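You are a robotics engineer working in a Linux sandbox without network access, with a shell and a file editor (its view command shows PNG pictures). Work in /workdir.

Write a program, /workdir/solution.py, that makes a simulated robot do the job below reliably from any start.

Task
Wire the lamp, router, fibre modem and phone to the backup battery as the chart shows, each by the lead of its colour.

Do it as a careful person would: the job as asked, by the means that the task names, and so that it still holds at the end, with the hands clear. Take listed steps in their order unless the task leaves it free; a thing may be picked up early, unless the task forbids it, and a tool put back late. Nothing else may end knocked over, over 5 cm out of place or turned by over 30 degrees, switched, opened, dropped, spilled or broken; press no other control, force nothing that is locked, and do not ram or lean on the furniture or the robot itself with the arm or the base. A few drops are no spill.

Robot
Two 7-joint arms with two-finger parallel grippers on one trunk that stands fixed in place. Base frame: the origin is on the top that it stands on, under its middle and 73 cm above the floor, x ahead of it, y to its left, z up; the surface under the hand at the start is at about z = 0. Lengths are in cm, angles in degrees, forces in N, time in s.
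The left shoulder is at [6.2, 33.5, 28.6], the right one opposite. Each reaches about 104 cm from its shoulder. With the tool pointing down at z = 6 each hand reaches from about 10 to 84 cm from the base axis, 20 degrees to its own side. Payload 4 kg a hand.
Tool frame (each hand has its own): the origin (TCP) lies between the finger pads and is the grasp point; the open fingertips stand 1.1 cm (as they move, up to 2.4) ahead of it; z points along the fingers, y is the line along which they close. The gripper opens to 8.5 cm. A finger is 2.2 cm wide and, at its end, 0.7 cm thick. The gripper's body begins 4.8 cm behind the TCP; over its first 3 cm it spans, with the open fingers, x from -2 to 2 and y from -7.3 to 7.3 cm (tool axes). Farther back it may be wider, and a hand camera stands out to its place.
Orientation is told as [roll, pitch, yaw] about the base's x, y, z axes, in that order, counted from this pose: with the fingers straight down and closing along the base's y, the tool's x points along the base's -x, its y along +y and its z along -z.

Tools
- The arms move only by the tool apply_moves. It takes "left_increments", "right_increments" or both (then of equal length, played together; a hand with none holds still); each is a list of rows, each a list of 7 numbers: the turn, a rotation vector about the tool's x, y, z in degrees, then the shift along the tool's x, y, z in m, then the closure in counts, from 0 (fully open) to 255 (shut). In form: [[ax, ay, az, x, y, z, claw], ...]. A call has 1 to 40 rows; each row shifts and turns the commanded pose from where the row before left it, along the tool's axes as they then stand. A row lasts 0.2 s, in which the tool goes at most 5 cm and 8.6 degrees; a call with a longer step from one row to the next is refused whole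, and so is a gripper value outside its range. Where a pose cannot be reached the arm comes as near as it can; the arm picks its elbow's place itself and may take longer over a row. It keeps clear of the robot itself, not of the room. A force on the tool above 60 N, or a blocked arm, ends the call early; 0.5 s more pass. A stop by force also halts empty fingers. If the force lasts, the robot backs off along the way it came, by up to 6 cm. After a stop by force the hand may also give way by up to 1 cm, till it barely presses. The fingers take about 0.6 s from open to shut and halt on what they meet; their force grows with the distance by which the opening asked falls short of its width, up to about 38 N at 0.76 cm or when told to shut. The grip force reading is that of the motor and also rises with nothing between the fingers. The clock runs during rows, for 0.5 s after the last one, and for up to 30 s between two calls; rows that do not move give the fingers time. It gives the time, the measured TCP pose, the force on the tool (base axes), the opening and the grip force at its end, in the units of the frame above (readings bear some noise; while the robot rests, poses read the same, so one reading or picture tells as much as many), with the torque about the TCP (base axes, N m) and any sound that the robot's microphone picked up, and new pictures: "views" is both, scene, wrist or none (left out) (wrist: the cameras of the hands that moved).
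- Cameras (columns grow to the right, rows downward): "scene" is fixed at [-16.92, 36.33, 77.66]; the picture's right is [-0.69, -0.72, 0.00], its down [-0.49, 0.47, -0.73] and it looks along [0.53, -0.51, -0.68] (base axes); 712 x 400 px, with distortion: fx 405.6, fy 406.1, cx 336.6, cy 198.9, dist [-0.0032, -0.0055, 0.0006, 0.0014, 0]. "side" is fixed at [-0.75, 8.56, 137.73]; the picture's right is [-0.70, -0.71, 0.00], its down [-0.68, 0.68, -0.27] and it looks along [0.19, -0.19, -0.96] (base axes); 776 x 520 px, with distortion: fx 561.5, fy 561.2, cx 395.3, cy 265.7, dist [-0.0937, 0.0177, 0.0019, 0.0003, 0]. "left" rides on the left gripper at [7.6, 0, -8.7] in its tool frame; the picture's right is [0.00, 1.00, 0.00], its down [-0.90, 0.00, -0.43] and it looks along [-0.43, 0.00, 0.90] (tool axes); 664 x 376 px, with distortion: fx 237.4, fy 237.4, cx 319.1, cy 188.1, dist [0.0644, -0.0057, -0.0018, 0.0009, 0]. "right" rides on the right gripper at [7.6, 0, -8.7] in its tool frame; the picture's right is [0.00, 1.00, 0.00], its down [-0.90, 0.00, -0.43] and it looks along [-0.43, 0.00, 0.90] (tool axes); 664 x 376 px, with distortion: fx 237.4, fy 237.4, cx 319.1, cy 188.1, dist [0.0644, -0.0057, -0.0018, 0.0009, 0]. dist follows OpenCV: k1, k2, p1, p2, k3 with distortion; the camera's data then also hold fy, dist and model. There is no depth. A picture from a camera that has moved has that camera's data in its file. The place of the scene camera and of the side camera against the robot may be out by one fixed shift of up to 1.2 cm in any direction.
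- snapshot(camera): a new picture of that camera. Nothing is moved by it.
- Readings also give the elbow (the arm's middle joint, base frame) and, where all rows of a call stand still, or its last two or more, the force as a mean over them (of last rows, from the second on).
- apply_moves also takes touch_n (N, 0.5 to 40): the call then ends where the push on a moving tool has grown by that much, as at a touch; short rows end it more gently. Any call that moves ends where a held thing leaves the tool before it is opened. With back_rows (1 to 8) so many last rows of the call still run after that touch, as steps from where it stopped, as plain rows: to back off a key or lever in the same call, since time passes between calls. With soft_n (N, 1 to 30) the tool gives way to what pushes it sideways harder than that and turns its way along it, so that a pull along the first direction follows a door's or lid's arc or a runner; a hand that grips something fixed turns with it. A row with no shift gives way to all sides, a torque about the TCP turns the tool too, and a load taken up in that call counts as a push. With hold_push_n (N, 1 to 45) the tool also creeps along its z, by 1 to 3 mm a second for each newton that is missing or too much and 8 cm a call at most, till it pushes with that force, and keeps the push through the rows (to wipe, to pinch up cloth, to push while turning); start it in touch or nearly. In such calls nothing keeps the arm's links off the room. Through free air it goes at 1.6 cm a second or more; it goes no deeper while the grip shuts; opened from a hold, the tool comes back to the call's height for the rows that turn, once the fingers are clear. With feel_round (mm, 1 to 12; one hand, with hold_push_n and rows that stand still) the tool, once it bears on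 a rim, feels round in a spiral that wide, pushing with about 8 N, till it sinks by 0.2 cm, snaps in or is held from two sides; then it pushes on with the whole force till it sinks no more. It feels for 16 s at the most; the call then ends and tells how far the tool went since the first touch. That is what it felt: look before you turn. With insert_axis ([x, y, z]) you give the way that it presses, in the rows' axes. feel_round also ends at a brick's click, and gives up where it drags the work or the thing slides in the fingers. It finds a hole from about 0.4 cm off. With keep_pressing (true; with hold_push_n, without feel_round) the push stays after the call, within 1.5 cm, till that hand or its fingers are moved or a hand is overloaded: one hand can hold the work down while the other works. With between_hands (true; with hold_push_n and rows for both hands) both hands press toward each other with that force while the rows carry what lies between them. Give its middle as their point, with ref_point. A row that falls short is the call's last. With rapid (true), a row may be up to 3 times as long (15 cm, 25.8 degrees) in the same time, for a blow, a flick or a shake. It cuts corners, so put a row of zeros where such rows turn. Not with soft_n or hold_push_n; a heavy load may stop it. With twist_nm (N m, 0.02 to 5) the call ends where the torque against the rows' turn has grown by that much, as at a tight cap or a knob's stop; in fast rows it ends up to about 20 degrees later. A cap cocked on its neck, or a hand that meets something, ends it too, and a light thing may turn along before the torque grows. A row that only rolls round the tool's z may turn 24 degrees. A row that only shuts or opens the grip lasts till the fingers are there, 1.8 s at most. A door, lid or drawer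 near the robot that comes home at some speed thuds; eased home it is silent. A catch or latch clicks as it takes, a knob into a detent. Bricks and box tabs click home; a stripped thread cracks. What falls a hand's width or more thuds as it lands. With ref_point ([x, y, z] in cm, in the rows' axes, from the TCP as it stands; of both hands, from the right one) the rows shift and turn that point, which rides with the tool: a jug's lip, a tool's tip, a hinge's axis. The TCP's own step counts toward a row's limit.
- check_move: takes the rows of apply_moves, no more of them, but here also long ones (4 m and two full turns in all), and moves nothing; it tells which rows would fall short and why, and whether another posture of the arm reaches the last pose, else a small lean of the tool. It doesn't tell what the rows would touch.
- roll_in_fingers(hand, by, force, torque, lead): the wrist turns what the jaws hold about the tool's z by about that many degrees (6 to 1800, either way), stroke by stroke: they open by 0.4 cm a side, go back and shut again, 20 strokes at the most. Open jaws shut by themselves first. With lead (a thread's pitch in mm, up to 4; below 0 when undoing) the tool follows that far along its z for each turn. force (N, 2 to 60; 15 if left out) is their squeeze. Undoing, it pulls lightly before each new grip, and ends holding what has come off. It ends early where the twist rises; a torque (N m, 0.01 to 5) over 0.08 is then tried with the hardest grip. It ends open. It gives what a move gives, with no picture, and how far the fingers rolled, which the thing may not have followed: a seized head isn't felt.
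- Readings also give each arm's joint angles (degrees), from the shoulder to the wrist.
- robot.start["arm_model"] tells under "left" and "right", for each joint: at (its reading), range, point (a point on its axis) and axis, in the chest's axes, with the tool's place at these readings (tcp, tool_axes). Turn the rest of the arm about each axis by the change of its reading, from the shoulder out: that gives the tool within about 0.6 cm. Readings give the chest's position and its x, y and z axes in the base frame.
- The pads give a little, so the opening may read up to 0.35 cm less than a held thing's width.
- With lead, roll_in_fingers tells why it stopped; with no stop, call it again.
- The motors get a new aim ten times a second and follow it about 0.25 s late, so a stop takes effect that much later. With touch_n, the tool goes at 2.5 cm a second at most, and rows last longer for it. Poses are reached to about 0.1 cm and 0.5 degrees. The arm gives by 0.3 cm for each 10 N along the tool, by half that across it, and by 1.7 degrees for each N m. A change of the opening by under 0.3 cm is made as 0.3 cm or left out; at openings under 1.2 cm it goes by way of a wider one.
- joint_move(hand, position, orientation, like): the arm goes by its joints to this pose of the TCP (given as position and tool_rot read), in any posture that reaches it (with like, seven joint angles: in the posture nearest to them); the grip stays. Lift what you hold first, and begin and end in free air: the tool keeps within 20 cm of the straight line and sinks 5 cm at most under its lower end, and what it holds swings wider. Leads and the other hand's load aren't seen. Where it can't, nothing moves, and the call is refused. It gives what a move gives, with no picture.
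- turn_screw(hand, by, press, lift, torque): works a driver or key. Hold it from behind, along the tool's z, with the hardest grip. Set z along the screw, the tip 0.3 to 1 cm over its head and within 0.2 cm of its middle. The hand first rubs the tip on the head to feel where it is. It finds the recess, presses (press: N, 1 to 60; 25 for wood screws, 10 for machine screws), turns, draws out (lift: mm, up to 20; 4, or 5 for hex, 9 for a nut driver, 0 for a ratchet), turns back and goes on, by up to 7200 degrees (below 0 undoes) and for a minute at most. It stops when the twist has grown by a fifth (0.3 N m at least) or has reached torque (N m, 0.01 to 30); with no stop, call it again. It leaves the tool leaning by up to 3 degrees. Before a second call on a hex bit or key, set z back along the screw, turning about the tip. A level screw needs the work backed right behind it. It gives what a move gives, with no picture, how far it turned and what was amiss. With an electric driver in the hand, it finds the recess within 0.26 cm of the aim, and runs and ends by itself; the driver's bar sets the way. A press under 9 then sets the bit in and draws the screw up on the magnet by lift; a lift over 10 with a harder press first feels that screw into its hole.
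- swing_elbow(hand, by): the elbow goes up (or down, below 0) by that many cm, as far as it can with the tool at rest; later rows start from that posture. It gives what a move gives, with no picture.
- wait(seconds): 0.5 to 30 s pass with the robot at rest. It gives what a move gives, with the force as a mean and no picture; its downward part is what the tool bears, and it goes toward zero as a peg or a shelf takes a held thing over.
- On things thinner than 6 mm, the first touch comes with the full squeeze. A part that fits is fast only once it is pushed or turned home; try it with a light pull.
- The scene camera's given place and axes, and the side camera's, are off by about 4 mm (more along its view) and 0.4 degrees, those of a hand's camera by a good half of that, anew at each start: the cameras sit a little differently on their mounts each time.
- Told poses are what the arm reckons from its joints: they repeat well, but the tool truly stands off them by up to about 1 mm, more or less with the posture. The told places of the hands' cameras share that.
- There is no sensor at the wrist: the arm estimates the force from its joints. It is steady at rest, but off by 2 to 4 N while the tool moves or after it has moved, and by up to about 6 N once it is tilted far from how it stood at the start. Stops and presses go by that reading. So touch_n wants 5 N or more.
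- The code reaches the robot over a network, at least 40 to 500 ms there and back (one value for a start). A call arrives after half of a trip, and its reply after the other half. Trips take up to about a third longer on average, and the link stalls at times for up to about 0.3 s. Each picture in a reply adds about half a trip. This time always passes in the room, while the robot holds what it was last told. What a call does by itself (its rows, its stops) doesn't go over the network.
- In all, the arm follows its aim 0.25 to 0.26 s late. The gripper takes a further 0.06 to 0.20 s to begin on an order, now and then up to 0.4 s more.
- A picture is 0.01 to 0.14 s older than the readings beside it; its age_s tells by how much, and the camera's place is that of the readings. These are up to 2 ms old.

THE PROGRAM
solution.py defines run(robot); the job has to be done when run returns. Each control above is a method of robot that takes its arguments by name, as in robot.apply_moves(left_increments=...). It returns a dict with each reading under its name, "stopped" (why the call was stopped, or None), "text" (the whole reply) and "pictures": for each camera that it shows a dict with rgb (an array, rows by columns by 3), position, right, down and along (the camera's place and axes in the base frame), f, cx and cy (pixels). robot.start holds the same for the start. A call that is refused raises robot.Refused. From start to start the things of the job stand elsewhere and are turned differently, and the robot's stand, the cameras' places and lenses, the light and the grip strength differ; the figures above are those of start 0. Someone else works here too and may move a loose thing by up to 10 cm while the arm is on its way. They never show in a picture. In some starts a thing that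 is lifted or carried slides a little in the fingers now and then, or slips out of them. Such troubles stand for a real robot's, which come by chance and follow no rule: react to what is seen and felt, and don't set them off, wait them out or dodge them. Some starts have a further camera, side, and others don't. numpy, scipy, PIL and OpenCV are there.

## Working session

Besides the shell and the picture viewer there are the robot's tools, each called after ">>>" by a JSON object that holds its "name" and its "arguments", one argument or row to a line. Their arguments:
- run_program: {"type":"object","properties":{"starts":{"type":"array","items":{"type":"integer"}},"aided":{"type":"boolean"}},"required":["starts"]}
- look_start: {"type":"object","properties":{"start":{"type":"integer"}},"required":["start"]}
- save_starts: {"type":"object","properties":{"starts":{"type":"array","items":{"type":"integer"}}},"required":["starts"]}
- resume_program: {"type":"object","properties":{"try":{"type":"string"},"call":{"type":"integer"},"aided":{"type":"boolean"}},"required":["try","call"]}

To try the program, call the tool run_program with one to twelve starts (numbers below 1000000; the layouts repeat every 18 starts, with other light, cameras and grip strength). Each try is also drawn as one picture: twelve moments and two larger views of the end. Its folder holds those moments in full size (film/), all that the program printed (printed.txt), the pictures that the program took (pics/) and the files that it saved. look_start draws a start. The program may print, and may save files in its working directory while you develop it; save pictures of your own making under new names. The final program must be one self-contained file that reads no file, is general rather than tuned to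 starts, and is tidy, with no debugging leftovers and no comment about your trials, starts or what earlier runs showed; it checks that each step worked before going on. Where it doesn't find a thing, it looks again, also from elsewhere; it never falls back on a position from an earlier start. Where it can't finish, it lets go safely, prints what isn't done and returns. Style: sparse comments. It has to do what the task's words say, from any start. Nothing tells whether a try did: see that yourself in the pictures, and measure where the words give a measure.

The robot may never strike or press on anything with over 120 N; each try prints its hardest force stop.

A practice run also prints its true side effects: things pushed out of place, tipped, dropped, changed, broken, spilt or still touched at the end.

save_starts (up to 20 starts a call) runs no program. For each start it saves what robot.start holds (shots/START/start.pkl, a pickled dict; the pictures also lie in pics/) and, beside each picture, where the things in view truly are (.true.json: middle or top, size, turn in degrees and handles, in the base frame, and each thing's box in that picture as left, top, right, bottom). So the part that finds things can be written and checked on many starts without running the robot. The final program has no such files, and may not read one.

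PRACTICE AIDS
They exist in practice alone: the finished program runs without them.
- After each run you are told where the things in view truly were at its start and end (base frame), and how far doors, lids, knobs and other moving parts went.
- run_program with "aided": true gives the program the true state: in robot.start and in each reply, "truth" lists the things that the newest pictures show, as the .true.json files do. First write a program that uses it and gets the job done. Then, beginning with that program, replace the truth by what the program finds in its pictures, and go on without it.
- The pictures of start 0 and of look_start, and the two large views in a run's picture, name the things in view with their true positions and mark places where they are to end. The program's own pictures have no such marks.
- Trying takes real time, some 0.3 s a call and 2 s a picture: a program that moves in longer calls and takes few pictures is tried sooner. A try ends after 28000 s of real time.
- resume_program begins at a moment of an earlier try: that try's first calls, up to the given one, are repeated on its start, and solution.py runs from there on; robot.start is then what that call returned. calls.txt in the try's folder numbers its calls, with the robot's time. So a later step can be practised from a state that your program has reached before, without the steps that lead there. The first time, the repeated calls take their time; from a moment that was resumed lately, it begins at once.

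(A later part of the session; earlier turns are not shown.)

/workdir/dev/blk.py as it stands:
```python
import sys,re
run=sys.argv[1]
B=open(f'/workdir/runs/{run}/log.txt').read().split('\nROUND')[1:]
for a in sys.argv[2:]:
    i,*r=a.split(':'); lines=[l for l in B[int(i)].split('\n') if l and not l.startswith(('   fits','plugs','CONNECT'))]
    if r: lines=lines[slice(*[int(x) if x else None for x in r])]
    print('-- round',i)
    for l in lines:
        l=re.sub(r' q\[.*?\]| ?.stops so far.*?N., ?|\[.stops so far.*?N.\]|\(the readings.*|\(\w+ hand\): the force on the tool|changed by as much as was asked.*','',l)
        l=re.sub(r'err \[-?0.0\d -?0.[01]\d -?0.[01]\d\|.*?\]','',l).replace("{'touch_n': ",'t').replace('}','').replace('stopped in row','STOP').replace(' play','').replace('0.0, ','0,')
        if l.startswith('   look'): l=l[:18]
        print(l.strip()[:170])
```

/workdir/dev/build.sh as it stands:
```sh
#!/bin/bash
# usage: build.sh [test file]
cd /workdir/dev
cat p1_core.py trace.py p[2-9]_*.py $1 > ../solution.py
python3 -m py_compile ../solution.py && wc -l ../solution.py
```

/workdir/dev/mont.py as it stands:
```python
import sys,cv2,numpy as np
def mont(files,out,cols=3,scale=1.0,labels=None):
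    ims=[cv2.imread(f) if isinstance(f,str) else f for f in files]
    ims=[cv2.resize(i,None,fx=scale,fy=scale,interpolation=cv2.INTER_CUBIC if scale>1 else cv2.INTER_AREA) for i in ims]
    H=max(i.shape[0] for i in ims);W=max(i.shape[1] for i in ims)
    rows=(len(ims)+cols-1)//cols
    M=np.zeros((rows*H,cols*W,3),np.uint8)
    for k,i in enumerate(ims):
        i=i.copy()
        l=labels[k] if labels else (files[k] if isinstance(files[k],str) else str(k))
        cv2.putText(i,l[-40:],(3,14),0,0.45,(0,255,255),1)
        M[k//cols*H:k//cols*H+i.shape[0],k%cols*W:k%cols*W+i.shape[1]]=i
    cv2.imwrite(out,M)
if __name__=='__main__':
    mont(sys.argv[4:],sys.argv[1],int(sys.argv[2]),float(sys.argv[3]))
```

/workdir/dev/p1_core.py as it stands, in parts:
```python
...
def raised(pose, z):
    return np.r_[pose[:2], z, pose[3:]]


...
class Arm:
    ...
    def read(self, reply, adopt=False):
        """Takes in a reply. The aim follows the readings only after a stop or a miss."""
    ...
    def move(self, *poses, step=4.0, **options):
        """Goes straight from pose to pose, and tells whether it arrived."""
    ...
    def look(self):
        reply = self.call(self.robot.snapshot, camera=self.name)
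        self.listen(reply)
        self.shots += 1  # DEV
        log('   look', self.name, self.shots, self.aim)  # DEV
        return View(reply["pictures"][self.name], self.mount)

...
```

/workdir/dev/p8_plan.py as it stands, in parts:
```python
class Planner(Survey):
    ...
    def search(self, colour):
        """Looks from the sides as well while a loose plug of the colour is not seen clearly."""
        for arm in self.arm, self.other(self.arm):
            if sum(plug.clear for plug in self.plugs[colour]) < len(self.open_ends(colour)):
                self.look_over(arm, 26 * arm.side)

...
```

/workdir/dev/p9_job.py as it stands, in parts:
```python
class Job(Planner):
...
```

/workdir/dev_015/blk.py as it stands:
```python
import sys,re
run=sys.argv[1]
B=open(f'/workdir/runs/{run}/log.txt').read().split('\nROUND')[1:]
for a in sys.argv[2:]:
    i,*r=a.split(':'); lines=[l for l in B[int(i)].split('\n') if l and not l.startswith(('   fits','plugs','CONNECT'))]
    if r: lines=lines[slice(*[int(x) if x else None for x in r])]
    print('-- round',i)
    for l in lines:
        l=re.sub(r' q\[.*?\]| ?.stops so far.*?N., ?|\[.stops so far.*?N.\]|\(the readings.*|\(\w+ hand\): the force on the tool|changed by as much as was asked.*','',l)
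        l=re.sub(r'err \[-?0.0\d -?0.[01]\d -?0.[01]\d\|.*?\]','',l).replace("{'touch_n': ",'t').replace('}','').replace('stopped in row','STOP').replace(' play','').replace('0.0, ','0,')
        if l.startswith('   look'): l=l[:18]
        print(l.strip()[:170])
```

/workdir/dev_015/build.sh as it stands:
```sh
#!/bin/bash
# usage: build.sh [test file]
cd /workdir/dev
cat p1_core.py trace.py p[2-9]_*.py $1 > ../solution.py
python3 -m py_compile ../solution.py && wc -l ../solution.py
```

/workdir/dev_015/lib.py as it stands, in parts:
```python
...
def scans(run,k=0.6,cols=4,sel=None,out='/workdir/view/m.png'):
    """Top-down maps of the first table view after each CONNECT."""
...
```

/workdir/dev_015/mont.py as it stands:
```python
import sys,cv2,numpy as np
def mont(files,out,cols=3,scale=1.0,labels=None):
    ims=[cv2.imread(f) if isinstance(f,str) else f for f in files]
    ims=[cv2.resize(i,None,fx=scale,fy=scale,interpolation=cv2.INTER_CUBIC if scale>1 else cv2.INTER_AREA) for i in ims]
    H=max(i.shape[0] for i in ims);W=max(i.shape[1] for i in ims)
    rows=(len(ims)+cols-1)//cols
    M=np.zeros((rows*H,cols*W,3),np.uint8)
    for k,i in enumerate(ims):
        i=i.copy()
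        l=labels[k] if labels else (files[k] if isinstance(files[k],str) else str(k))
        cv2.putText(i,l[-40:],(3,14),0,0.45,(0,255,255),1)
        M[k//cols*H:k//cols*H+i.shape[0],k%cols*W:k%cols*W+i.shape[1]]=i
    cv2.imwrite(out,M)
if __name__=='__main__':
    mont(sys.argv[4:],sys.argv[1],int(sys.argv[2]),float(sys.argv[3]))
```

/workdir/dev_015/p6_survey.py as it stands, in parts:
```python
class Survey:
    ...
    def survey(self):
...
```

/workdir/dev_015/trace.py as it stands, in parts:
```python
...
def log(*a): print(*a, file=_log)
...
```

>>> {"name": "run_program", "arguments": {
  "starts": [48,49,50,51,52,53,54,59,63,65]
}}

```text
start 48: the program ran to its end; ended at 859 s after 380 calls; force stops 0; side effects: none; picture: runs/018_start48/film.png
truly, at the start (base frame, cm): yellow lead middle [30.1, -21.2, 0.3]; yellow plug middle [29.9, -4.1, 0.8], turned 81.0 degrees; yellow plug middle [34.4, -6.7, 0.8], turned 50.0 degrees; red lead middle [21.3, 18.5, 0.3]; red plug middle [21.7, 1.8, 0.8], turned 102.0 degrees; red plug middle [26.8, 2.7, 0.8], turned 99.0 degrees; blue lead middle [32.0, 17.9, 0.3]; blue plug middle [36.4, 1.8, 0.8], turned 137.0 degrees; blue plug middle [41.2, 4.0, 0.8], turned 132.0 degrees; green lead middle [17.5, -39.5, 0.3]; green plug middle [20.5, -23.1, 0.8], turned 47.0 degrees; green plug middle [25.4, -24.8, 0.8], turned 67.0 degrees
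truly, at the end (base frame, cm): yellow lead middle [33.8, 7.1, 1.4]; yellow plug middle [45.0, 29.5, 3.5], turned 51.0 degrees; yellow plug middle [45.0, -15.0, 3.5], turned 28.0 degrees; red lead middle [29.3, 6.0, 1.2]; red plug middle [45.0, -5.0, 3.5], turned 48.0 degrees; red plug middle [45.0, 14.0, 3.5], turned -119.0 degrees; blue lead middle [30.4, -12.4, 1.6]; blue plug middle [45.0, -28.5, 3.5], turned -172.0 degrees; blue plug middle [45.0, 0.0, 3.5], turned -167.0 degrees; green lead middle [30.9, -26.9, 1.2]; green plug middle [45.0, -10.0, 3.5], turned 7.0 degrees; green plug middle [45.0, -43.5, 3.5], turned -52.0 degrees
All four leads are plugged in.

start 49: the program ran to its end; ended at 1652 s after 598 calls; force stops 0; side effects: none; picture: runs/018_start49/film.png
truly, at the start (base frame, cm): yellow lead middle [33.8, -28.1, 0.4]; yellow plug middle [32.8, -11.5, 0.8], turned 165.0 degrees; yellow plug middle [37.9, -12.0, 0.8], turned 89.0 degrees; red lead middle [14.8, 10.1, 0.3]; red plug middle [20.0, -5.8, 0.8], turned 119.0 degrees; red plug middle [24.6, -3.4, 0.8], turned 116.0 degrees; blue lead middle [25.8, 23.4, 0.3]; blue plug middle [32.5, 8.1, 0.8], turned 145.0 degrees; blue plug middle [36.8, 10.9, 0.8], turned 140.0 degrees; green lead middle [30.0, -31.6, 0.4]; green plug middle [21.5, -16.8, 0.8], turned 137.0 degrees; green plug middle [25.1, -16.3, 0.8], turned -118.0 degrees
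truly, at the end (base frame, cm): yellow lead middle [36.1, 3.5, 3.4]; yellow plug middle [40.0, 29.5, 3.5], turned 39.0 degrees; yellow plug middle [39.9, -15.0, 3.4], turned 23.0 degrees; red lead middle [24.5, 3.9, 1.1]; red plug middle [40.0, -5.0, 3.5], turned -114.0 degrees; red plug middle [40.0, 14.0, 3.5], turned -121.0 degrees; blue lead middle [34.7, -4.6, 3.0]; blue plug middle [40.0, -28.5, 3.5], turned 90.0 degrees; blue plug middle [40.0, 0.0, 3.5], turned 125.0 degrees; green lead middle [34.9, -20.9, 2.8]; green plug middle [40.0, -43.5, 3.5], turned -91.0 degrees; green plug middle [40.0, -10.0, 3.5], turned 76.0 degrees
All four leads are plugged in.

start 50: the program ran to its end; ended at 1532 s after 527 calls; force stops 0; side effects: none; picture: runs/018_start50/film.png
truly, at the start (base frame, cm): yellow lead middle [28.4, -43.1, 0.3]; yellow plug middle [27.2, -26.5, 0.8], turned 113.0 degrees; yellow plug middle [32.4, -26.9, 0.8], turned 77.0 degrees; red lead middle [30.6, 3.9, 0.4]; red plug middle [19.5, -8.6, 0.8], turned -118.0 degrees; red plug middle [24.1, -11.4, 0.8], turned -126.0 degrees; blue lead middle [27.2, -0.3, 0.3]; blue plug middle [32.6, -16.1, 0.8], turned 114.0 degrees; blue plug middle [37.2, -13.6, 0.8], turned 98.0 degrees; green lead middle [15.1, -43.8, 0.3]; green plug middle [16.1, -27.1, 0.8], turned 54.0 degrees; green plug middle [21.2, -28.2, 0.8], turned 74.0 degrees
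truly, at the end (base frame, cm): yellow lead middle [28.8, 0.8, 1.5]; yellow plug middle [40.0, 24.5, 3.5], turned -5.0 degrees; yellow plug middle [40.0, -20.0, 3.5], turned 3.0 degrees; red lead middle [32.0, 5.7, 1.4]; red plug middle [40.0, 9.0, 3.5], turned -35.0 degrees; red plug middle [40.0, -10.0, 3.5], turned 168.0 degrees; blue lead middle [28.9, -13.4, 1.6]; blue plug middle [40.0, -33.5, 3.5], turned -175.0 degrees; blue plug middle [40.0, -5.0, 3.5], turned -134.0 degrees; green lead middle [35.6, -27.1, 1.8]; green plug middle [40.0, -15.0, 3.5], turned -172.0 degrees; green plug middle [40.0, -48.5, 3.5], turned 57.0 degrees
All four leads are plugged in.

start 51: the program ran to its end; ended at 914 s after 376 calls; force stops 0; side effects: none; picture: runs/018_start51/film.png
truly, at the start (base frame, cm): yellow lead middle [40.3, -25.8, 0.3]; yellow plug middle [37.0, -9.4, 0.8], turned 120.0 degrees; yellow plug middle [42.2, -9.2, 0.8], turned 85.0 degrees; red lead middle [20.9, 9.9, 0.3]; red plug middle [23.2, -6.7, 0.8], turned 109.0 degrees; red plug middle [28.1, -5.2, 0.8], turned 106.0 degrees; blue lead middle [35.5, 17.4, 0.3]; blue plug middle [28.7, 2.1, 0.8], turned 97.0 degrees; blue plug middle [33.7, 0.8, 0.8], turned 92.0 degrees; green lead middle [20.1, -35.9, 0.3]; green plug middle [20.8, -19.2, 0.8], turned 56.0 degrees; green plug middle [25.9, -20.2, 0.8], turned 75.0 degrees
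truly, at the end (base frame, cm): yellow lead middle [34.3, 4.9, 1.5]; yellow plug middle [45.0, 29.5, 3.5], turned 13.0 degrees; yellow plug middle [45.0, -15.0, 3.5], turned 58.0 degrees; red lead middle [29.1, 5.1, 1.3]; red plug middle [45.0, -5.0, 3.5], turned -19.0 degrees; red plug middle [45.0, 14.0, 3.5], turned -156.0 degrees; blue lead middle [32.8, -8.7, 1.4]; blue plug middle [44.9, -28.5, 3.6], turned -3.0 degrees; blue plug middle [45.0, 0.0, 3.5], turned 138.0 degrees; green lead middle [31.0, -26.9, 1.2]; green plug middle [45.0, -10.0, 3.5], turned 129.0 degrees; green plug middle [45.0, -43.5, 3.5], turned 5.0 degrees
All four leads are plugged in.

start 52: the program ran to its end; ended at 935 s after 375 calls; force stops 1, the hardest at 60 N; side effects: none; picture: runs/018_start52/film.png
truly, at the start (base frame, cm): yellow lead middle [39.6, -22.9, 0.3]; yellow plug middle [34.6, -7.0, 0.8], turned 126.0 degrees; yellow plug middle [39.7, -6.2, 0.8], turned 91.0 degrees; red lead middle [20.3, 14.2, 0.3]; red plug middle [21.9, -2.4, 0.8], turned 106.0 degrees; red plug middle [26.9, -1.1, 0.8], turned 103.0 degrees; blue lead middle [37.6, 21.5, 0.3]; blue plug middle [33.3, 5.4, 0.8], turned 106.0 degrees; blue plug middle [38.5, 4.8, 0.8], turned 101.0 degrees; green lead middle [27.9, -25.4, 0.3]; green plug middle [17.1, -12.7, 0.8], turned 98.0 degrees; green plug middle [21.6, -10.0, 0.8], turned 118.0 degrees
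truly, at the end (base frame, cm): yellow lead middle [33.7, 6.8, 1.3]; yellow plug middle [45.0, 29.5, 3.5], turned 22.0 degrees; yellow plug middle [45.0, -15.0, 3.5], turned -64.0 degrees; red lead middle [29.9, 5.0, 1.0]; red plug middle [45.0, -5.0, 3.5], turned 135.0 degrees; red plug middle [45.0, 14.0, 3.5], turned -143.0 degrees; blue lead middle [36.7, -6.3, 1.8]; blue plug middle [45.0, -28.5, 3.5], turned -102.0 degrees; blue plug middle [45.0, 0.0, 3.5], turned 146.0 degrees; green lead middle [34.8, -29.9, 1.8]; green plug middle [45.0, -10.0, 3.5], turned 173.0 degrees; green plug middle [45.0, -43.5, 3.5], turned 8.0 degrees
All four leads are plugged in.

start 53: the program ran to its end; ended at 1282 s after 535 calls; force stops 1, the hardest at 60 N; side effects: none; picture: runs/018_start53/film.png
truly, at the start (base frame, cm): yellow lead middle [39.1, -40.8, 0.3]; yellow plug middle [33.5, -26.4, 0.8], turned 143.0 degrees; yellow plug middle [37.9, -23.7, 0.8], turned 110.0 degrees; red lead middle [31.5, 9.3, 0.3]; red plug middle [23.5, -6.3, 0.8], turned 100.0 degrees; red plug middle [29.0, -6.3, 0.8], turned -138.0 degrees; blue lead middle [39.7, 17.5, 0.3]; blue plug middle [34.8, 2.6, 0.8], turned -103.0 degrees; blue plug middle [38.6, -0.1, 0.8], turned 81.0 degrees; green lead middle [24.9, -35.7, 0.3]; green plug middle [19.2, -20.0, 0.8], turned 77.0 degrees; green plug middle [24.3, -19.0, 0.8], turned 97.0 degrees
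truly, at the end (base frame, cm): yellow lead middle [37.7, 3.0, 2.0]; yellow plug middle [45.0, 29.5, 3.5], turned -4.0 degrees; yellow plug middle [45.0, -15.0, 3.5], turned 4.0 degrees; red lead middle [31.5, 6.8, 1.2]; red plug middle [44.9, 14.0, 3.4], turned -178.0 degrees; red plug middle [45.0, -5.0, 3.5], turned -179.0 degrees; blue lead middle [32.2, -11.7, 1.2]; blue plug middle [45.0, -28.5, 3.5], turned -134.0 degrees; blue plug middle [45.0, 0.0, 3.5], turned -146.0 degrees; green lead middle [39.1, -24.7, 2.1]; green plug middle [45.0, -10.0, 3.5], turned 65.0 degrees; green plug middle [45.0, -43.5, 3.5], turned -12.0 degrees
All four leads are plugged in.

start 54: the program ran to its end; ended at 1436 s after 482 calls; force stops 0; side effects: none; picture: runs/018_start54/film.png
truly, at the start (base frame, cm): yellow lead middle [24.5, -41.9, 0.4]; yellow plug middle [30.6, -25.7, 0.8], turned -118.0 degrees; yellow plug middle [34.7, -29.6, 0.8], turned -106.0 degrees; red lead middle [29.3, 6.4, 0.3]; red plug middle [27.3, -10.1, 0.8], turned 94.0 degrees; red plug middle [32.5, -10.0, 0.8], turned 84.0 degrees; blue lead middle [35.7, 12.7, 0.3]; blue plug middle [31.0, -2.9, 0.8], turned -147.0 degrees; blue plug middle [36.1, -3.9, 0.8], turned 68.0 degrees; green lead middle [24.2, -33.9, 0.3]; green plug middle [14.6, -20.1, 0.8], turned 146.0 degrees; green plug middle [19.3, -18.0, 0.8], turned 171.0 degrees
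truly, at the end (base frame, cm): yellow lead middle [30.4, 0.4, 1.9]; yellow plug middle [40.0, 24.5, 3.5], turned -7.0 degrees; yellow plug middle [40.0, -20.0, 3.5], turned 57.0 degrees; red lead middle [30.4, 3.3, 2.5]; red plug middle [40.0, -10.0, 3.5], turned -169.0 degrees; red plug middle [40.0, 9.0, 3.5], turned -90.0 degrees; blue lead middle [25.0, -19.6, 1.2]; blue plug middle [40.0, -33.5, 3.5], turned 159.0 degrees; blue plug middle [40.0, -5.0, 3.5], turned 109.0 degrees; green lead middle [31.5, -29.2, 1.6]; green plug middle [40.0, -15.0, 3.5], turned 61.0 degrees; green plug middle [40.0, -48.5, 3.5], turned 50.0 degrees
All four leads are plugged in.

start 59: the program ran to its end; ended at 1253 s after 511 calls; force stops 1, the hardest at 60 N; side effects: none; picture: runs/018_start59/film.png
truly, at the start (base frame, cm): yellow lead middle [31.8, -27.1, 0.4]; yellow plug middle [33.1, -10.6, 0.8], turned -102.0 degrees; yellow plug middle [38.3, -11.6, 0.8], turned -76.0 degrees; red lead middle [25.4, 19.9, 0.5]; red plug middle [19.6, 4.3, 0.8], turned 45.0 degrees; red plug middle [24.7, 3.1, 0.8], turned -100.0 degrees; blue lead middle [26.7, 19.8, 0.3]; blue plug middle [29.1, 2.4, 0.8], turned 102.0 degrees; blue plug middle [34.1, 5.9, 0.8], turned 123.0 degrees; green lead middle [33.2, -25.0, 0.4]; green plug middle [21.5, -13.2, 0.8], turned 154.0 degrees; green plug middle [25.6, -10.0, 0.8], turned 146.0 degrees
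truly, at the end (base frame, cm): yellow lead middle [37.7, 5.6, 1.7]; yellow plug middle [45.0, 29.5, 3.5], turned 28.0 degrees; yellow plug middle [45.0, -15.0, 3.5], turned -79.0 degrees; red lead middle [36.7, 8.2, 1.7]; red plug middle [45.0, -5.0, 3.5], turned -162.0 degrees; red plug middle [45.0, 14.0, 3.5], turned -179.0 degrees; blue lead middle [32.5, -9.1, 1.2]; blue plug middle [45.0, -28.5, 3.5], turned -153.0 degrees; blue plug middle [45.0, 0.0, 3.5], turned -178.0 degrees; green lead middle [42.3, -23.7, 2.7]; green plug middle [45.0, -10.0, 3.5], turned -157.0 degrees; green plug middle [45.0, -43.5, 3.5], turned 11.0 degrees
All four leads are plugged in.

start 63: the program ran to its end; ended at 2199 s after 929 calls; force stops 0; side effects: none; picture: runs/018_start63/film.png
truly, at the start (base frame, cm): yellow lead middle [27.6, -37.8, 0.3]; yellow plug middle [32.6, -20.9, 0.8], turned 47.0 degrees; yellow plug middle [36.6, -25.5, 0.8], turned -171.0 degrees; red lead middle [34.5, 5.2, 0.3]; red plug middle [36.4, -6.2, 0.8], turned 41.0 degrees; red plug middle [40.6, -9.2, 0.8], turned 66.0 degrees; blue lead middle [39.4, 21.9, 0.3]; blue plug middle [35.8, 7.0, 0.8], turned 59.0 degrees; blue plug middle [40.5, 4.8, 0.8], turned 81.0 degrees; green lead middle [24.9, -38.1, 0.5]; green plug middle [23.1, -21.5, 0.8], turned 52.0 degrees; green plug middle [28.3, -21.9, 0.8], turned -88.0 degrees
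truly, at the end (base frame, cm): yellow lead middle [25.3, -6.8, 1.8]; yellow plug middle [27.9, 12.1, 0.8], turned 8.0 degrees; yellow plug middle [44.9, -15.0, 3.6], turned -168.0 degrees; red lead middle [27.9, -3.0, 1.1]; red plug middle [45.0, -5.0, 3.5], turned 144.0 degrees; red plug middle [38.0, -2.1, 1.1], turned 65.0 degrees; blue lead middle [33.0, -12.7, 2.3]; blue plug middle [45.0, -28.5, 3.5], turned 173.0 degrees; blue plug middle [45.0, 0.0, 3.5], turned 117.0 degrees; green lead middle [38.3, -18.7, 3.8]; green plug middle [35.9, -3.6, 0.8], turned -98.0 degrees; green plug middle [45.0, -43.5, 3.5], turned -160.0 degrees
Not done: the yellow lead is not plugged into its device; the red lead is not plugged into its device; the green lead is not plugged into the battery

start 65: the program ran to its end; ended at 1625 s after 565 calls; force stops 0; side effects: none; picture: runs/018_start65/film.png
truly, at the start (base frame, cm): yellow lead middle [34.4, -25.0, 0.3]; yellow plug middle [28.8, -8.9, 0.8], turned 109.0 degrees; yellow plug middle [34.0, -9.5, 0.8], turned 77.0 degrees; red lead middle [31.8, 27.2, 0.3]; red plug middle [25.0, 12.0, 0.8], turned 73.0 degrees; red plug middle [30.0, 10.6, 0.8], turned -51.0 degrees; blue lead middle [32.4, 15.4, 0.7]; blue plug middle [35.2, -0.6, 0.8], turned -133.0 degrees; blue plug middle [40.1, 0.9, 0.8], turned 163.0 degrees; green lead middle [27.3, -40.5, 0.3]; green plug middle [26.4, -23.9, 0.8], turned 61.0 degrees; green plug middle [31.6, -24.4, 0.8], turned 55.0 degrees
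truly, at the end (base frame, cm): yellow lead middle [37.0, 3.7, 1.7]; yellow plug middle [44.9, 29.5, 3.5], turned 80.0 degrees; yellow plug middle [45.0, -15.0, 3.5], turned 7.0 degrees; red lead middle [29.5, 5.1, 1.0]; red plug middle [45.0, -5.0, 3.5], turned -156.0 degrees; red plug middle [45.0, 14.0, 3.5], turned -35.0 degrees; blue lead middle [38.8, -4.9, 2.0]; blue plug middle [45.0, -28.5, 3.5], turned 120.0 degrees; blue plug middle [45.0, 0.0, 3.5], turned 142.0 degrees; green lead middle [40.0, -23.6, 1.9]; green plug middle [45.0, -10.0, 3.5], turned 38.0 degrees; green plug middle [45.0, -43.5, 3.5], turned 32.0 degrees
All four leads are plugged in.
```

```bash
cd /workdir; python3 dev/rep.py 018 -b 63 | grep -v '^$' | cut -c1-150; python3 dev/rep.py 018 -b 49 50 53 54 59 65 | grep -v '^$' | cut -c1-130
```

```text
== start 63 L 9 [] t 2199 Not done: the yellow lead is not plugged into its device; the red lead is not plugged into its device; the green lead is not
0 R5 move L (41,-9,-126) l-15
B0 Y3 Y4 
4 G7 direct R (32,-5,80) l11^ !! SNAG row 3
G2 
6 G7 move L (34,-7,95) l-15b-14^
G7 
8 B6 direct R (36,6,-68) l11^ !! the fingers did not close on the blue lead alone
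9 B6 direct R (38,3,305) l11^ z0.99 p4 !! SNAG row 2
10 B6 direct R (38,2,-62) l11^ !! SNAG row 5
11 B6 direct R (37,-5,-43) l11^ z1.87 p-1 !! the blue plug missed its socket S-1.23f0.00
B6 R1 
14 R5 move R (38,-11,-130) l0^ !! SNAG row 5
15 !! SNAG row 1 !! shake off
16 !! SNAG row 5 !! shake off
17 <pop> !! SNAG row 7 !! shake off !! the right hand fell short S-.05f0.66 S-1.23f0.00
18 G2 tug R (42,-27,101) l30b-14T !! SNAG row 11
19 G9 tug_other R (35,-3,10) l0 !! a finger met something beside the red plug
20 G9 tug_other R (35,-3,11) l0T !! a finger met something beside the red plug
21 G9 tug_other R (35,-3,12) l0 !! SNAG row 2
22 R5 direct R (36,-20,-142) l8b14 z1.77 p29 !! the right hand fell short
23 R5 direct R (36,-20,-142) l11b20 z1.86 p-20 !! SNAG row 18
24 R9 tug_other R (34,1,29) l0 !! a finger met something beside the blue plug
25 R9 tug_other R (32,-1,42) l0
26 R9 tug_other R (40,-5,76) l30 !! SNAG row 3
27 G9 tug_other R (38,4,-96) l0
28 G9 tug_other R (35,-6,35) l0 !! a finger met something beside the red plug
29 G2 tug R (40,4,160) l0T !! the green lead is not where it was
30 G2 tug L (41,4,-35) l0 !! the green lead is not where it was
31 G2 move L (41,-3,163) l30T^ z0.71 p11 !! a finger met something beside the green plug
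32 G2 move L (42,-4,-15) l30b14^ z0.98 p-4 !! the fingers did not close on the green lead alone
33 G2 move L (41,-4,3) l30b-14^ z1.16 p11 !! the fingers did not close on the green lead alone
34 G2 tug R (40,-0,-157) l30T !! SNAG row 11
35 R5 tug R (28,-8,-10) l0
36 R9 tug_other R (36,7,-106) l0 !! the right hand fell short
37 !! SNAG row 3 !! shake off
38 !! SNAG row 3 !! shake off
39 !! SNAG row 2 !! shake off <pop> S-1.23f0.00
== start 49 L 13 [] t 1652 All four leads are plugged in.
Y3 B0 Y4 
3 G7 move L (18,-9,-158) l30T^ !! the green plug is not where it was
4 G7 move L (18,-8,-165) l-15b14T^ !! a finger met something beside the green plug
5 G7 tug L (29,-6,-171) l0 !! a finger met something beside the green plug
6 G7 tug L (39,-7,131) l30b-14T
G7 
8 G2 direct R (28,-25,-97) l11 z1.28 p18 !! the right hand fell short
9 G2 direct R (27,-25,-97) l11 z1.22 p18 !! the right hand fell short
10 G2 move L (27,-25,-97) l0 z1.15 p20
11 B6 direct L (33,6,2) l11^ !! a finger met something beside the blue plug
12 !! stopped in row 1 (left hand): the held thing left the tool; the commanded pose is now the measured one !! shake off
13 B6 direct L (33,6,4) l11^ !! a finger met something beside the blue plug
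14 B6 move L (34,6,3) l0^ !! a finger met something beside the blue plug
15 B6 move L (34,6,3) l-15T^ !! SNAG row 5
16 B6 tug R (25,5,-8) l0
B6 
18 R5 direct R (24,-3,-62) l11 !! SNAG row 11
R5 R1 G2 
== start 50 L 14 [] t 1532 All four leads are plugged in.
B0 Y3 P40:.22* Y4 
3 G7 move L (25,-10,83) l15b-14^
G7 
5 G2 move L (11,-25,-146) l15
G2 
7 B6 tug L (24,1,-46) l0 !! SNAG row 5
8 R9 tug_other R (31,-9,141) l0
9 R1 tug R (26,-5,-118) l0
R1 
11 B6 tug R (20,-6,-28) l0
B6 R5 
== start 53 L 17 [] t 1282 All four leads are plugged in.
B0 
1 Y3 direct R (38,-24,122) l11b-7 !! the yellow plug is not held with its pin ahead
Y3 Y4 G2 
5 G7 move L (32,-7,101) l-15b-14T^ z0.98 p-1 !! the fingers did not close on the green lead alone
G7 
7 R5 tug L (31,17,-78) l0T
8 B6 direct L (34,-4,45) l11^ !! SNAG row 7
9 B6 direct L (40,-20,-12) l11^ !! the blue plug is not where it was
10 B6 direct L (40,-20,-10) l11^ !! the blue plug is not where it was
11 B6 move L (40,-20,-11) l0^ z3.11 p-11 !! SNAG row 2
12 B6 move L (39,-20,-24) l0^ z1.55 p0
B6 
14 R5 tug L (29,-19,20) l0
R5 R1 
== start 54 L 0 [] t 1436 All four leads are plugged in.
B0 Y3 
2 Y4 move R (31,-23,-152) l0T z1.21 p-10
Y4 
4 G2 direct L (21,3,111) l11^ !! stopped in row 1 (left hand): the held thing left the tool; the commanded pose is now the measure
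G2 
6 G7 move R (25,-7,102) l30T^
G7 
8 B6 direct R (31,-3,-88) l8^ !! the blue plug is not held with its pin ahead
9 B6 tug R (28,8,-84) l0
B6 R1 
12 R5 tug R (33,-2,-92) l0T
R5 S-.39 
== start 59 L 5 [] t 1253 All four leads are plugged in.
Y3 B0 Y4 G7 
4 G2 tug R (26,-1,158) l30
G2 
6 B6 direct L (29,2,-67) l11 P40:-.14 P40:.10 !! the blue plug would not go home P40:-.17 P40:-.13 <pop> !! the blue plug would no
7 B6 direct L (38,-29,-40) l11 P40:-.13 P40:-.07 !! the blue plug would not go home S.25f0.75 P28:-.33 Sf0.00
B6 R5 R1 S.31f0.70 P28:-.30 P40:-.26 P40:-.22 
== start 65 L 11 [] t 1625 All four leads are plugged in.
B0 Y3 Y4 
3 G7 direct R (33,-8,86) l11^ <thud> !! SNAG row 4
4 G7 direct R (38,-12,70) l11 !! SNAG row 4
5 !! the right hand could not rise !! shake off
G2 
7 G7 direct R (31,-8,111) l11^ !! SNAG row 5
G7 
9 B6 direct R (35,-0,-84) l11 !! SNAG row 9
10 !! SNAG row 1 !! shake off
11 B6 direct R (34,-16,-41) l11^ z0.99 p6 !! SNAG row 4
B6 
13 R5 direct R (29,4,-101) l11^ z0.84 p11 !! SNAG row 17
14 R5 direct L (35,4,76) l11^ z0.99 p5 !! the red plug is not held with its pin ahead
15 R5 direct R (28,1,-99) l11 z1.20 p0 !! the right hand fell short
R5 R1 S.39 P40:-.09 P40:.03 
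```

```bash
cd /workdir; python3 dev/blk.py 018_start63 14 | tail -12 | cut -c1-150; for r in 15 16 17; do python3 dev/blk.py 018_start63 $r | grep -v "^look" | head -16 | cut -c1-135; done
```

```text
low Plug([38.32, -10.76, 0.8, 0,0,-130.59] f0.97 s0.00) free Plug([38.31, -10.79, 0.73, -0.04, 0.28, -130.47] f0.97 s0.00)
t1014 r [38.45 -10.61 5.48|0 0 -131]  F [-0.3 -0.9 0.4] w2.55 t10
t1016 r [38.45 -10.61 2.98|0 0 -131]  F [-0.5 -1.1 0.8] w2.55 t8
t1017 r [38.45 -10.61 2.98|0 0 -131]  F [1.1 -1.5 0.5] w1.61
t1021 r [38.39 -10.54 6.98|0 0 -130]  F [1.5 0.6 -4.1] w1.61 t14
t1027 r [29.62 -19.32 8.50|0 0 -130] err [1.70 2.06 0.05|0.1 0.7 0.2] F [4.4 1.1 -3.0] w1.61 t14 ["STOP 5
SETBACK STOP 5
t1029 r [29.54 -20.88 8.50|0 0 -130] err [1.79 3.06 0.02|-0.1 1.0 0.3] F [4.0 2.5 -3.8] w1.61 t14 ["STOP 4
t1031 r [31.07 -17.70 4.96|0 0 -130] err [-0.00 -0.36 -0.04|-0.1 0.8 0.3] F [0.1 0.2 -0.4] w1.61 t14
t1032 r [31.07 -17.70 3.06|0 0 -130] err [0.02 -0.34 -0.07|-0.1 0.8 0.3] F [-0.2 -0.4 0.7] w1.61 t7
t1033 r [31.07 -17.70 3.06|0 0 -130] err [0.04 -0.33 0.01|-0.1 0.8 0.3] F [-0.5 -0.4 0.2] w2.75
t1036 r [31.07 -17.70 8.56|0 0 -130] err [0.16 -0.18 -0.08|-0.1 0.9 0.4] F [2.6 3.3 -5.0] w2.79 t14
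-- round 15
t1038 r [31.07 -17.70 12.00|0 0 -130] err [0.84 0.31 -1.16|-0.4 1.2 0.9] F [5.1 3.0 -5.8] w2.79 t14 ["STOP 1
SETBACK STOP 1
SETBACK shake off
t1040 r [31.07 -17.70 15.00|0 0 -130] err [1.72 1.06 -1.98|-1.1 1.5 1.5] F [9.6 7.3 -13.4] w2.79 t28 ["STOP 2
t1043 r [31.07 -17.70 13.02|0 0 -130] err [2.06 1.54 -0.52|-2.2 1.3 2.5] F [3.2 3.6 -6.7] w8.4
t1044 r [37.50 -26.76 22.00|0 0 -130] err [-4.01 10.12 -9.58|-2.1 1.3 2.9] F [3.4 6.6 -10.8] w8.4 t14 ["STOP 1
t1046 r [31.07 -17.70 15.00|0 0 -130] err [1.59 1.48 -2.03|-3.2 0.5 3.8] F [8.0 9.4 -14.4] w8.36 t28 ["STOP 1
t1049 r [20.40 -8.64 22.00|0 0 -130] err [10.16 -5.48 -9.12|-3.9 0.3 3.8] F [6.1 4.0 -10.3] w8.45 t14 ["STOP 2
t1050 r [31.07 -17.70 15.00|0 0 -130] err [0.79 1.47 -1.18|-3.6 -0.3 3.8] F [17.0 20.1 -29.6] w8.27 t28
-- round 16
t1053 r [33.49 -11.47 28.00|0 14 0] err [-1.31 -3.97 -12.90|-6.0 -13.3 -104.1] F [9.1 9.3 -20.5] w8.4 t14 ["STOP 5
SETBACK STOP 5
SETBACK shake off
t1054 r [32.12 -15.47 15.00|0 0 -106] err [-0.02 -0.09 -0.69|-2.2 -1.2 2.2] F [5.5 6.3 -9.9] w8.45 t28
t1054 r [32.10 -15.56 14.31|-2 -1 -104]  F [5.5 6.4 -10.4] w8.45
t1058 r [37.49 -19.42 22.00|0 0 -106] err [-1.53 1.30 -7.78|-2.1 -0.7 2.1] F [2.1 5.1 -9.6] w8.4 t14 ["STOP 2
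t1060 r [32.12 -15.47 15.00|0 0 -106] err [0.32 -0.02 -0.51|-1.3 -0.3 1.1] F [7.4 4.0 -11.5] w8.45 t28
t1062 r [18.69 -11.53 22.00|0 0 -106] err [11.78 -2.99 -8.12|-2.4 -0.3 1.3] F [7.6 3.4 -9.7] w8.47 t14 ["STOP 1
t1063 r [32.12 -15.47 15.00|0 0 -106] err [-0.02 0.31 -0.66|-1.0 -0.1 0.3] F [3.5 3.4 -9.0] w8.45 t28
-- round 17
t1066 r [33.49 -11.47 28.00|0 14 0] err [-1.00 -2.69 -8.94|-0.9 -8.7 -67.0] F [2.7 -2.0 -8.1] w8.45 t14 ['heard: pop', "STOP 7
SETBACK STOP 7
SETBACK shake off
t1069 r [32.59 -13.85 15.00|0 0 -68] err [-0.12 -0.07 0.03|0.6 0.1 2.0] F [0.6 -1.7 -0.3] w8.47 t28
t1070 r [32.59 -13.85 15.00|0 0 -68] err [-0.11 -0.08 0.06|0.6 0.2 1.9] F [0.9 -1.7 -0.5] w8.47
t1076 r [37.49 -8.69 22.00|0 0 -68] err [-0.33 0.07 0.15|0.7 0.1 1.9] F [0.6 0.4 -2.9] w8.47 t14
t1080 r [32.59 -13.85 15.00|0 0 -68] err [-0.11 -0.08 0.06|0.6 0.2 1.9] F [2.1 -0.2 1.7] w8.47 t28
t1089 r [19.58 -19.01 22.00|0 0 -68] err [0.00 -0.53 -0.06|0.7 0.2 1.9] F [1.5 0.9 -4.2] w8.47 t14
t1096 r [32.59 -13.85 15.00|0 0 -68]  F [-1.0 -1.6 -0.6] w8.47 t28
INSPECT green 7
t1109 r [40.00 -43.41 11.19|-0 -11 0] err [0.94 0.15 0.04|0.3 -0.7 1.8] F [-0.3 -1.2 0.3] w2.97 t14
SETBACK the right hand fell short
INSPECT blue 6
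t1110 r [40.94 -43.26 12.00|0 -12 2]  F [-0.4 -2.1 -2.6] w2.97 t14
t1117 r [40.00 -28.44 11.19|-0 -11 0]  F [0.3 0.2 0.7] w2.97 t14
```

```bash
cd /workdir; python3 - <<'E'
exec(open('/workdir/dev/lib.py').read())
scans('018_start63',0.75,3,[0,4,8,12,13,14,18,24,36])
E
```

```text
(no output)
```

View /workdir/view/m.png

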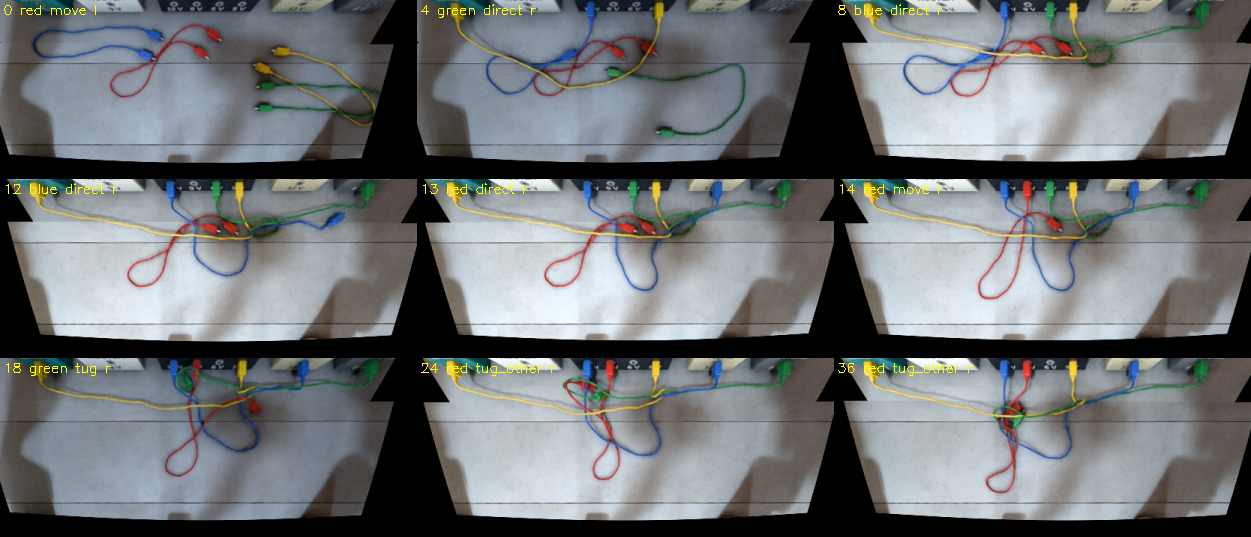

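```bash
cd /workdir; python3 - <<'E'
import re,glob,numpy as np
np.set_printoptions(precision=1,suppress=True)
for f in sorted(glob.glob('/workdir/runs/01[568]_*/log.txt')):
    B=open(f).read().split('\nROUND')[1:]
    for i,b in enumerate(B):
        m=re.search(r'\nSETBACK (stopped.*force|the \w+ hand fell short)',b)
        if not m or '\nplan' not in b: continue
        rows=lambda t:[(np.array(a.split(),float),np.array(e.split(),float),np.array(F.split(),float),float(w),'stopped' in r) for a,e,F,w,r in re.findall(r'play \[(.*?)\|.*?err \[(.*?)\|.*?F \[(.*?)\] w(\S+)(.*)',t)]
        pre,post=rows(b[:m.start()]),rows(b[m.start():].split('INSPECT')[0])
        if pre[-1][3]>2.4 or len(post)<4: continue
        hooked=i+1<len(B) and 'shake off' in B[i+1]
        last=[r for r in post if r[3]<2.4][-1]
        print(f.split('/')[-2][1:].replace('_start','.'),i,re.search(r'plan (\w)',b)[1],'F',pre[-1][2],'again'*post[0][4],'laid',round(np.linalg.norm(last[2][:2])),'left',round(np.linalg.norm(post[-1][2])),'HOOK'*hooked)
E
```

```text
15.0 2 d F [ 0.6 -2.8  0.8]  laid 2 left 1 
15.13 12 d F [-0.9  5.2 -3.3] again laid 8 left 3 
15.13 13 d F [ 0.1  3.1 -1.6] again laid 6 left 4 
15.19 9 m F [ 6.3 -2.9  0.5]  laid 5 left 3 
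15.26 11 d F [ 1.9 -8.  -3.3]  laid 9 left 5 
15.29 4 d F [ 0.9  5.  -0.8] again laid 2 left 2 
15.29 5 d F [ 2.5  6.  -1.7] again laid 2 left 6 HOOK
15.29 13 d F [  1.6 -10.8  -1.5] again laid 11 left 3 
15.30 5 d F [4.1 3.5 0.2]  laid 1 left 1 
15.30 6 d F [ 2.6  4.6 -2.2] again laid 2 left 1 
15.32 12 d F [ 3.8 -3.  -5.2] again laid 2 left 6 
15.35 15 t F [ 2.   1.  -4.4] again laid 1 left 2 
15.35 19 d F [ 1.6 -3.7 -0.2] again laid 0 left 2 
16.36 2 d F [ 3.8 -6.7 -2.8]  laid 3 left 1 
16.36 3 d F [ 5.5 -5.6 -3.1] again laid 1 left 6 
16.36 4 d F [ 4.4 -7.3 -3.8] again laid 1 left 1 
16.36 18 t F [ 3.3 -4.  -3.6] again laid 1 left 1 
16.37 5 d F [ 1.  -2.1 -1.2]  laid 1 left 3 
16.38 3 d F [1.6 7.1 0.3]  laid 2 left 1 
16.40 9 t F [ 6.8 -0.8 -5.6]  laid 2 left 2 
16.41 3 d F [-0.3 -0.1  0.1] again laid 4 left 2 HOOK
16.45 4 d F [ 1.6  8.1 -2.1]  laid 3 left 2 
16.45 11 t F [ 7.9  3.4 -9.3] again laid 2 left 2 
16.45 12 t F [ 2.4 -2.7 -3.2]  laid 2 left 2 
16.45 14 m F [ 2.9  1.2 -3.1] again laid 5 left 7 HOOK
16.46 8 t F [ 4.4  2.3 -2. ]  laid 5 left 6 
16.47 8 d F [-0.2 -4.7 -1.4]  laid 2 left 1 
18.49 15 m F [ 0.   0.1 -0.8] again laid 7 left 2 
18.49 18 d F [ 0.4 -1.4  1.1]  laid 5 left 3 
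18.50 7 t F [5.  5.  0.1] again laid 6 left 6 
18.51 5 d F [0.  4.6 1.2]  laid 3 left 1 
18.53 8 d F [ 2.5  7.6 -1.1] again laid 11 left 2 
18.53 11 m F [ 6.7  5.5 -3. ] again laid 5 left 1 
18.63 4 d F [ 1.1  1.1 -2.3] again laid 2 left 4 
18.63 9 d F [ 3.9 -1.6 -4.1] again laid 1 left 3 
18.63 10 d F [ 2.3  5.3 -3.9] again laid 1 left 4 
18.63 14 m F [ 4.4  1.1 -3. ] again laid 0 left 7 HOOK
18.63 18 t F [ 2.  -3.5 -2.9] again laid 0 left 1 
18.63 21 t F [ 4.4 -2.1 -3.4] again laid 1 left 3 
18.63 23 d F [ 2.4 -6.2 -2.6] again laid 5 left 2 
18.63 26 t F [ 1.6 -5.9 -4.2] again laid 1 left 4 
18.63 34 t F [ 5.8  0.1 -4.9] again laid 1 left 3 
18.63 36 t F [ 1.3 14.9 -5.2]  laid 4 left 5 HOOK
18.65 3 d F [ 1.9  9.  -1. ] again laid 0 left 0 
18.65 4 d F [ 2.   6.9 -0.2] again laid 4 left 6 HOOK
18.65 7 d F [ 4.   7.7 -0.3]  laid 1 left 1 
18.65 9 d F [ 1.8  7.4 -0.2] again laid 3 left 7 HOOK
18.65 11 d F [1.4 6.5 0.3] again laid 2 left 2 
18.65 13 d F [ 1.4 -4.9  0.5]  laid 3 left 3 
18.65 15 d F [ 3.7 -8.9 -1.4]  laid 2 left 2 
```

```bash
cd /workdir; python3 dev/resume.py 018_start63 15 0123467 | cut -c1-200; cat >> dev/t_resume.py <<'E'
def _work(self):
    self.wiring = self.survey()
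    arm = self.right
    def peek():
        arm.look(); arm.robot.snapshot(camera="scene")
    peek()
    arm.move(raised(arm.aim, 12), touch_n=10); peek()
Job.work = _work
Arm.park = Job.recover = lambda self: None
E
bash dev/build.sh t_resume.py; grep -n "^ *[0-9]* 103[3-8]" runs/018_start63/calls.txt
```

```text
1615 ../solution.py
call 447 t ('1036', 'r')
446 1033.2 s apply_moves
447 1035.9 s apply_moves
448 1038.0 s apply_moves

1624 ../solution.py
446:446 1033.2 s apply_moves
447:447 1035.9 s apply_moves
448:448 1038.0 s apply_moves
```

>>> {"name": "resume_program", "arguments": {
  "try": "018_start63",
  "call": 447
}}

```text
start 63: the program ran to its end; ended at 1038 s after 5 calls; force stops 0; side effects: bk green lead is still touched; picture: runs/019_start63/film.png
truly, at the start (base frame, cm): yellow lead middle [27.6, -37.8, 0.3]; yellow plug middle [32.6, -20.9, 0.8], turned 47.0 degrees; yellow plug middle [36.6, -25.5, 0.8], turned -171.0 degrees; red lead middle [34.5, 5.2, 0.3]; red plug middle [36.4, -6.2, 0.8], turned 41.0 degrees; red plug middle [40.6, -9.2, 0.8], turned 66.0 degrees; blue lead middle [39.4, 21.9, 0.3]; blue plug middle [35.8, 7.0, 0.8], turned 59.0 degrees; blue plug middle [40.5, 4.8, 0.8], turned 81.0 degrees; green lead middle [24.9, -38.1, 0.5]; green plug middle [23.1, -21.5, 0.8], turned 52.0 degrees; green plug middle [28.3, -21.9, 0.8], turned -88.0 degrees
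truly, at the end (base frame, cm): yellow lead middle [37.4, 2.7, 2.7]; yellow plug middle [44.9, 29.4, 3.5], turned -31.0 degrees; yellow plug middle [44.9, -15.1, 3.4], turned 17.0 degrees; red lead middle [30.3, -3.3, 1.2]; red plug middle [45.0, -5.0, 3.5], turned -144.0 degrees; red plug middle [31.3, -17.9, 1.7], turned 176.0 degrees; blue lead middle [32.8, -12.8, 2.1]; blue plug middle [44.9, -28.4, 3.5], turned 11.0 degrees; blue plug middle [44.8, 0.0, 3.5], turned 133.0 degrees; green lead middle [37.9, -24.2, 5.4]; green plug middle [44.9, -10.1, 3.7], turned 169.0 degrees; green plug middle [45.0, -43.4, 3.5], turned 86.0 degrees
Not done: the red lead is not plugged into its device
```

```bash
cd /workdir; ls runs/019_start63/pics/*.png; python3 - <<'E'
exec(open('/workdir/dev/lib.py').read())
F=sorted(glob.glob('/workdir/runs/019_start63/pics/*right.png'))
mont([cv2.imread(f) for f in F],'/workdir/view/m.png',2,1,['0','1','2'][:len(F)])
E
```

```text
runs/019_start63/pics/498_right.png
runs/019_start63/pics/499_scene.png
runs/019_start63/pics/501_right.png
runs/019_start63/pics/502_scene.png
```

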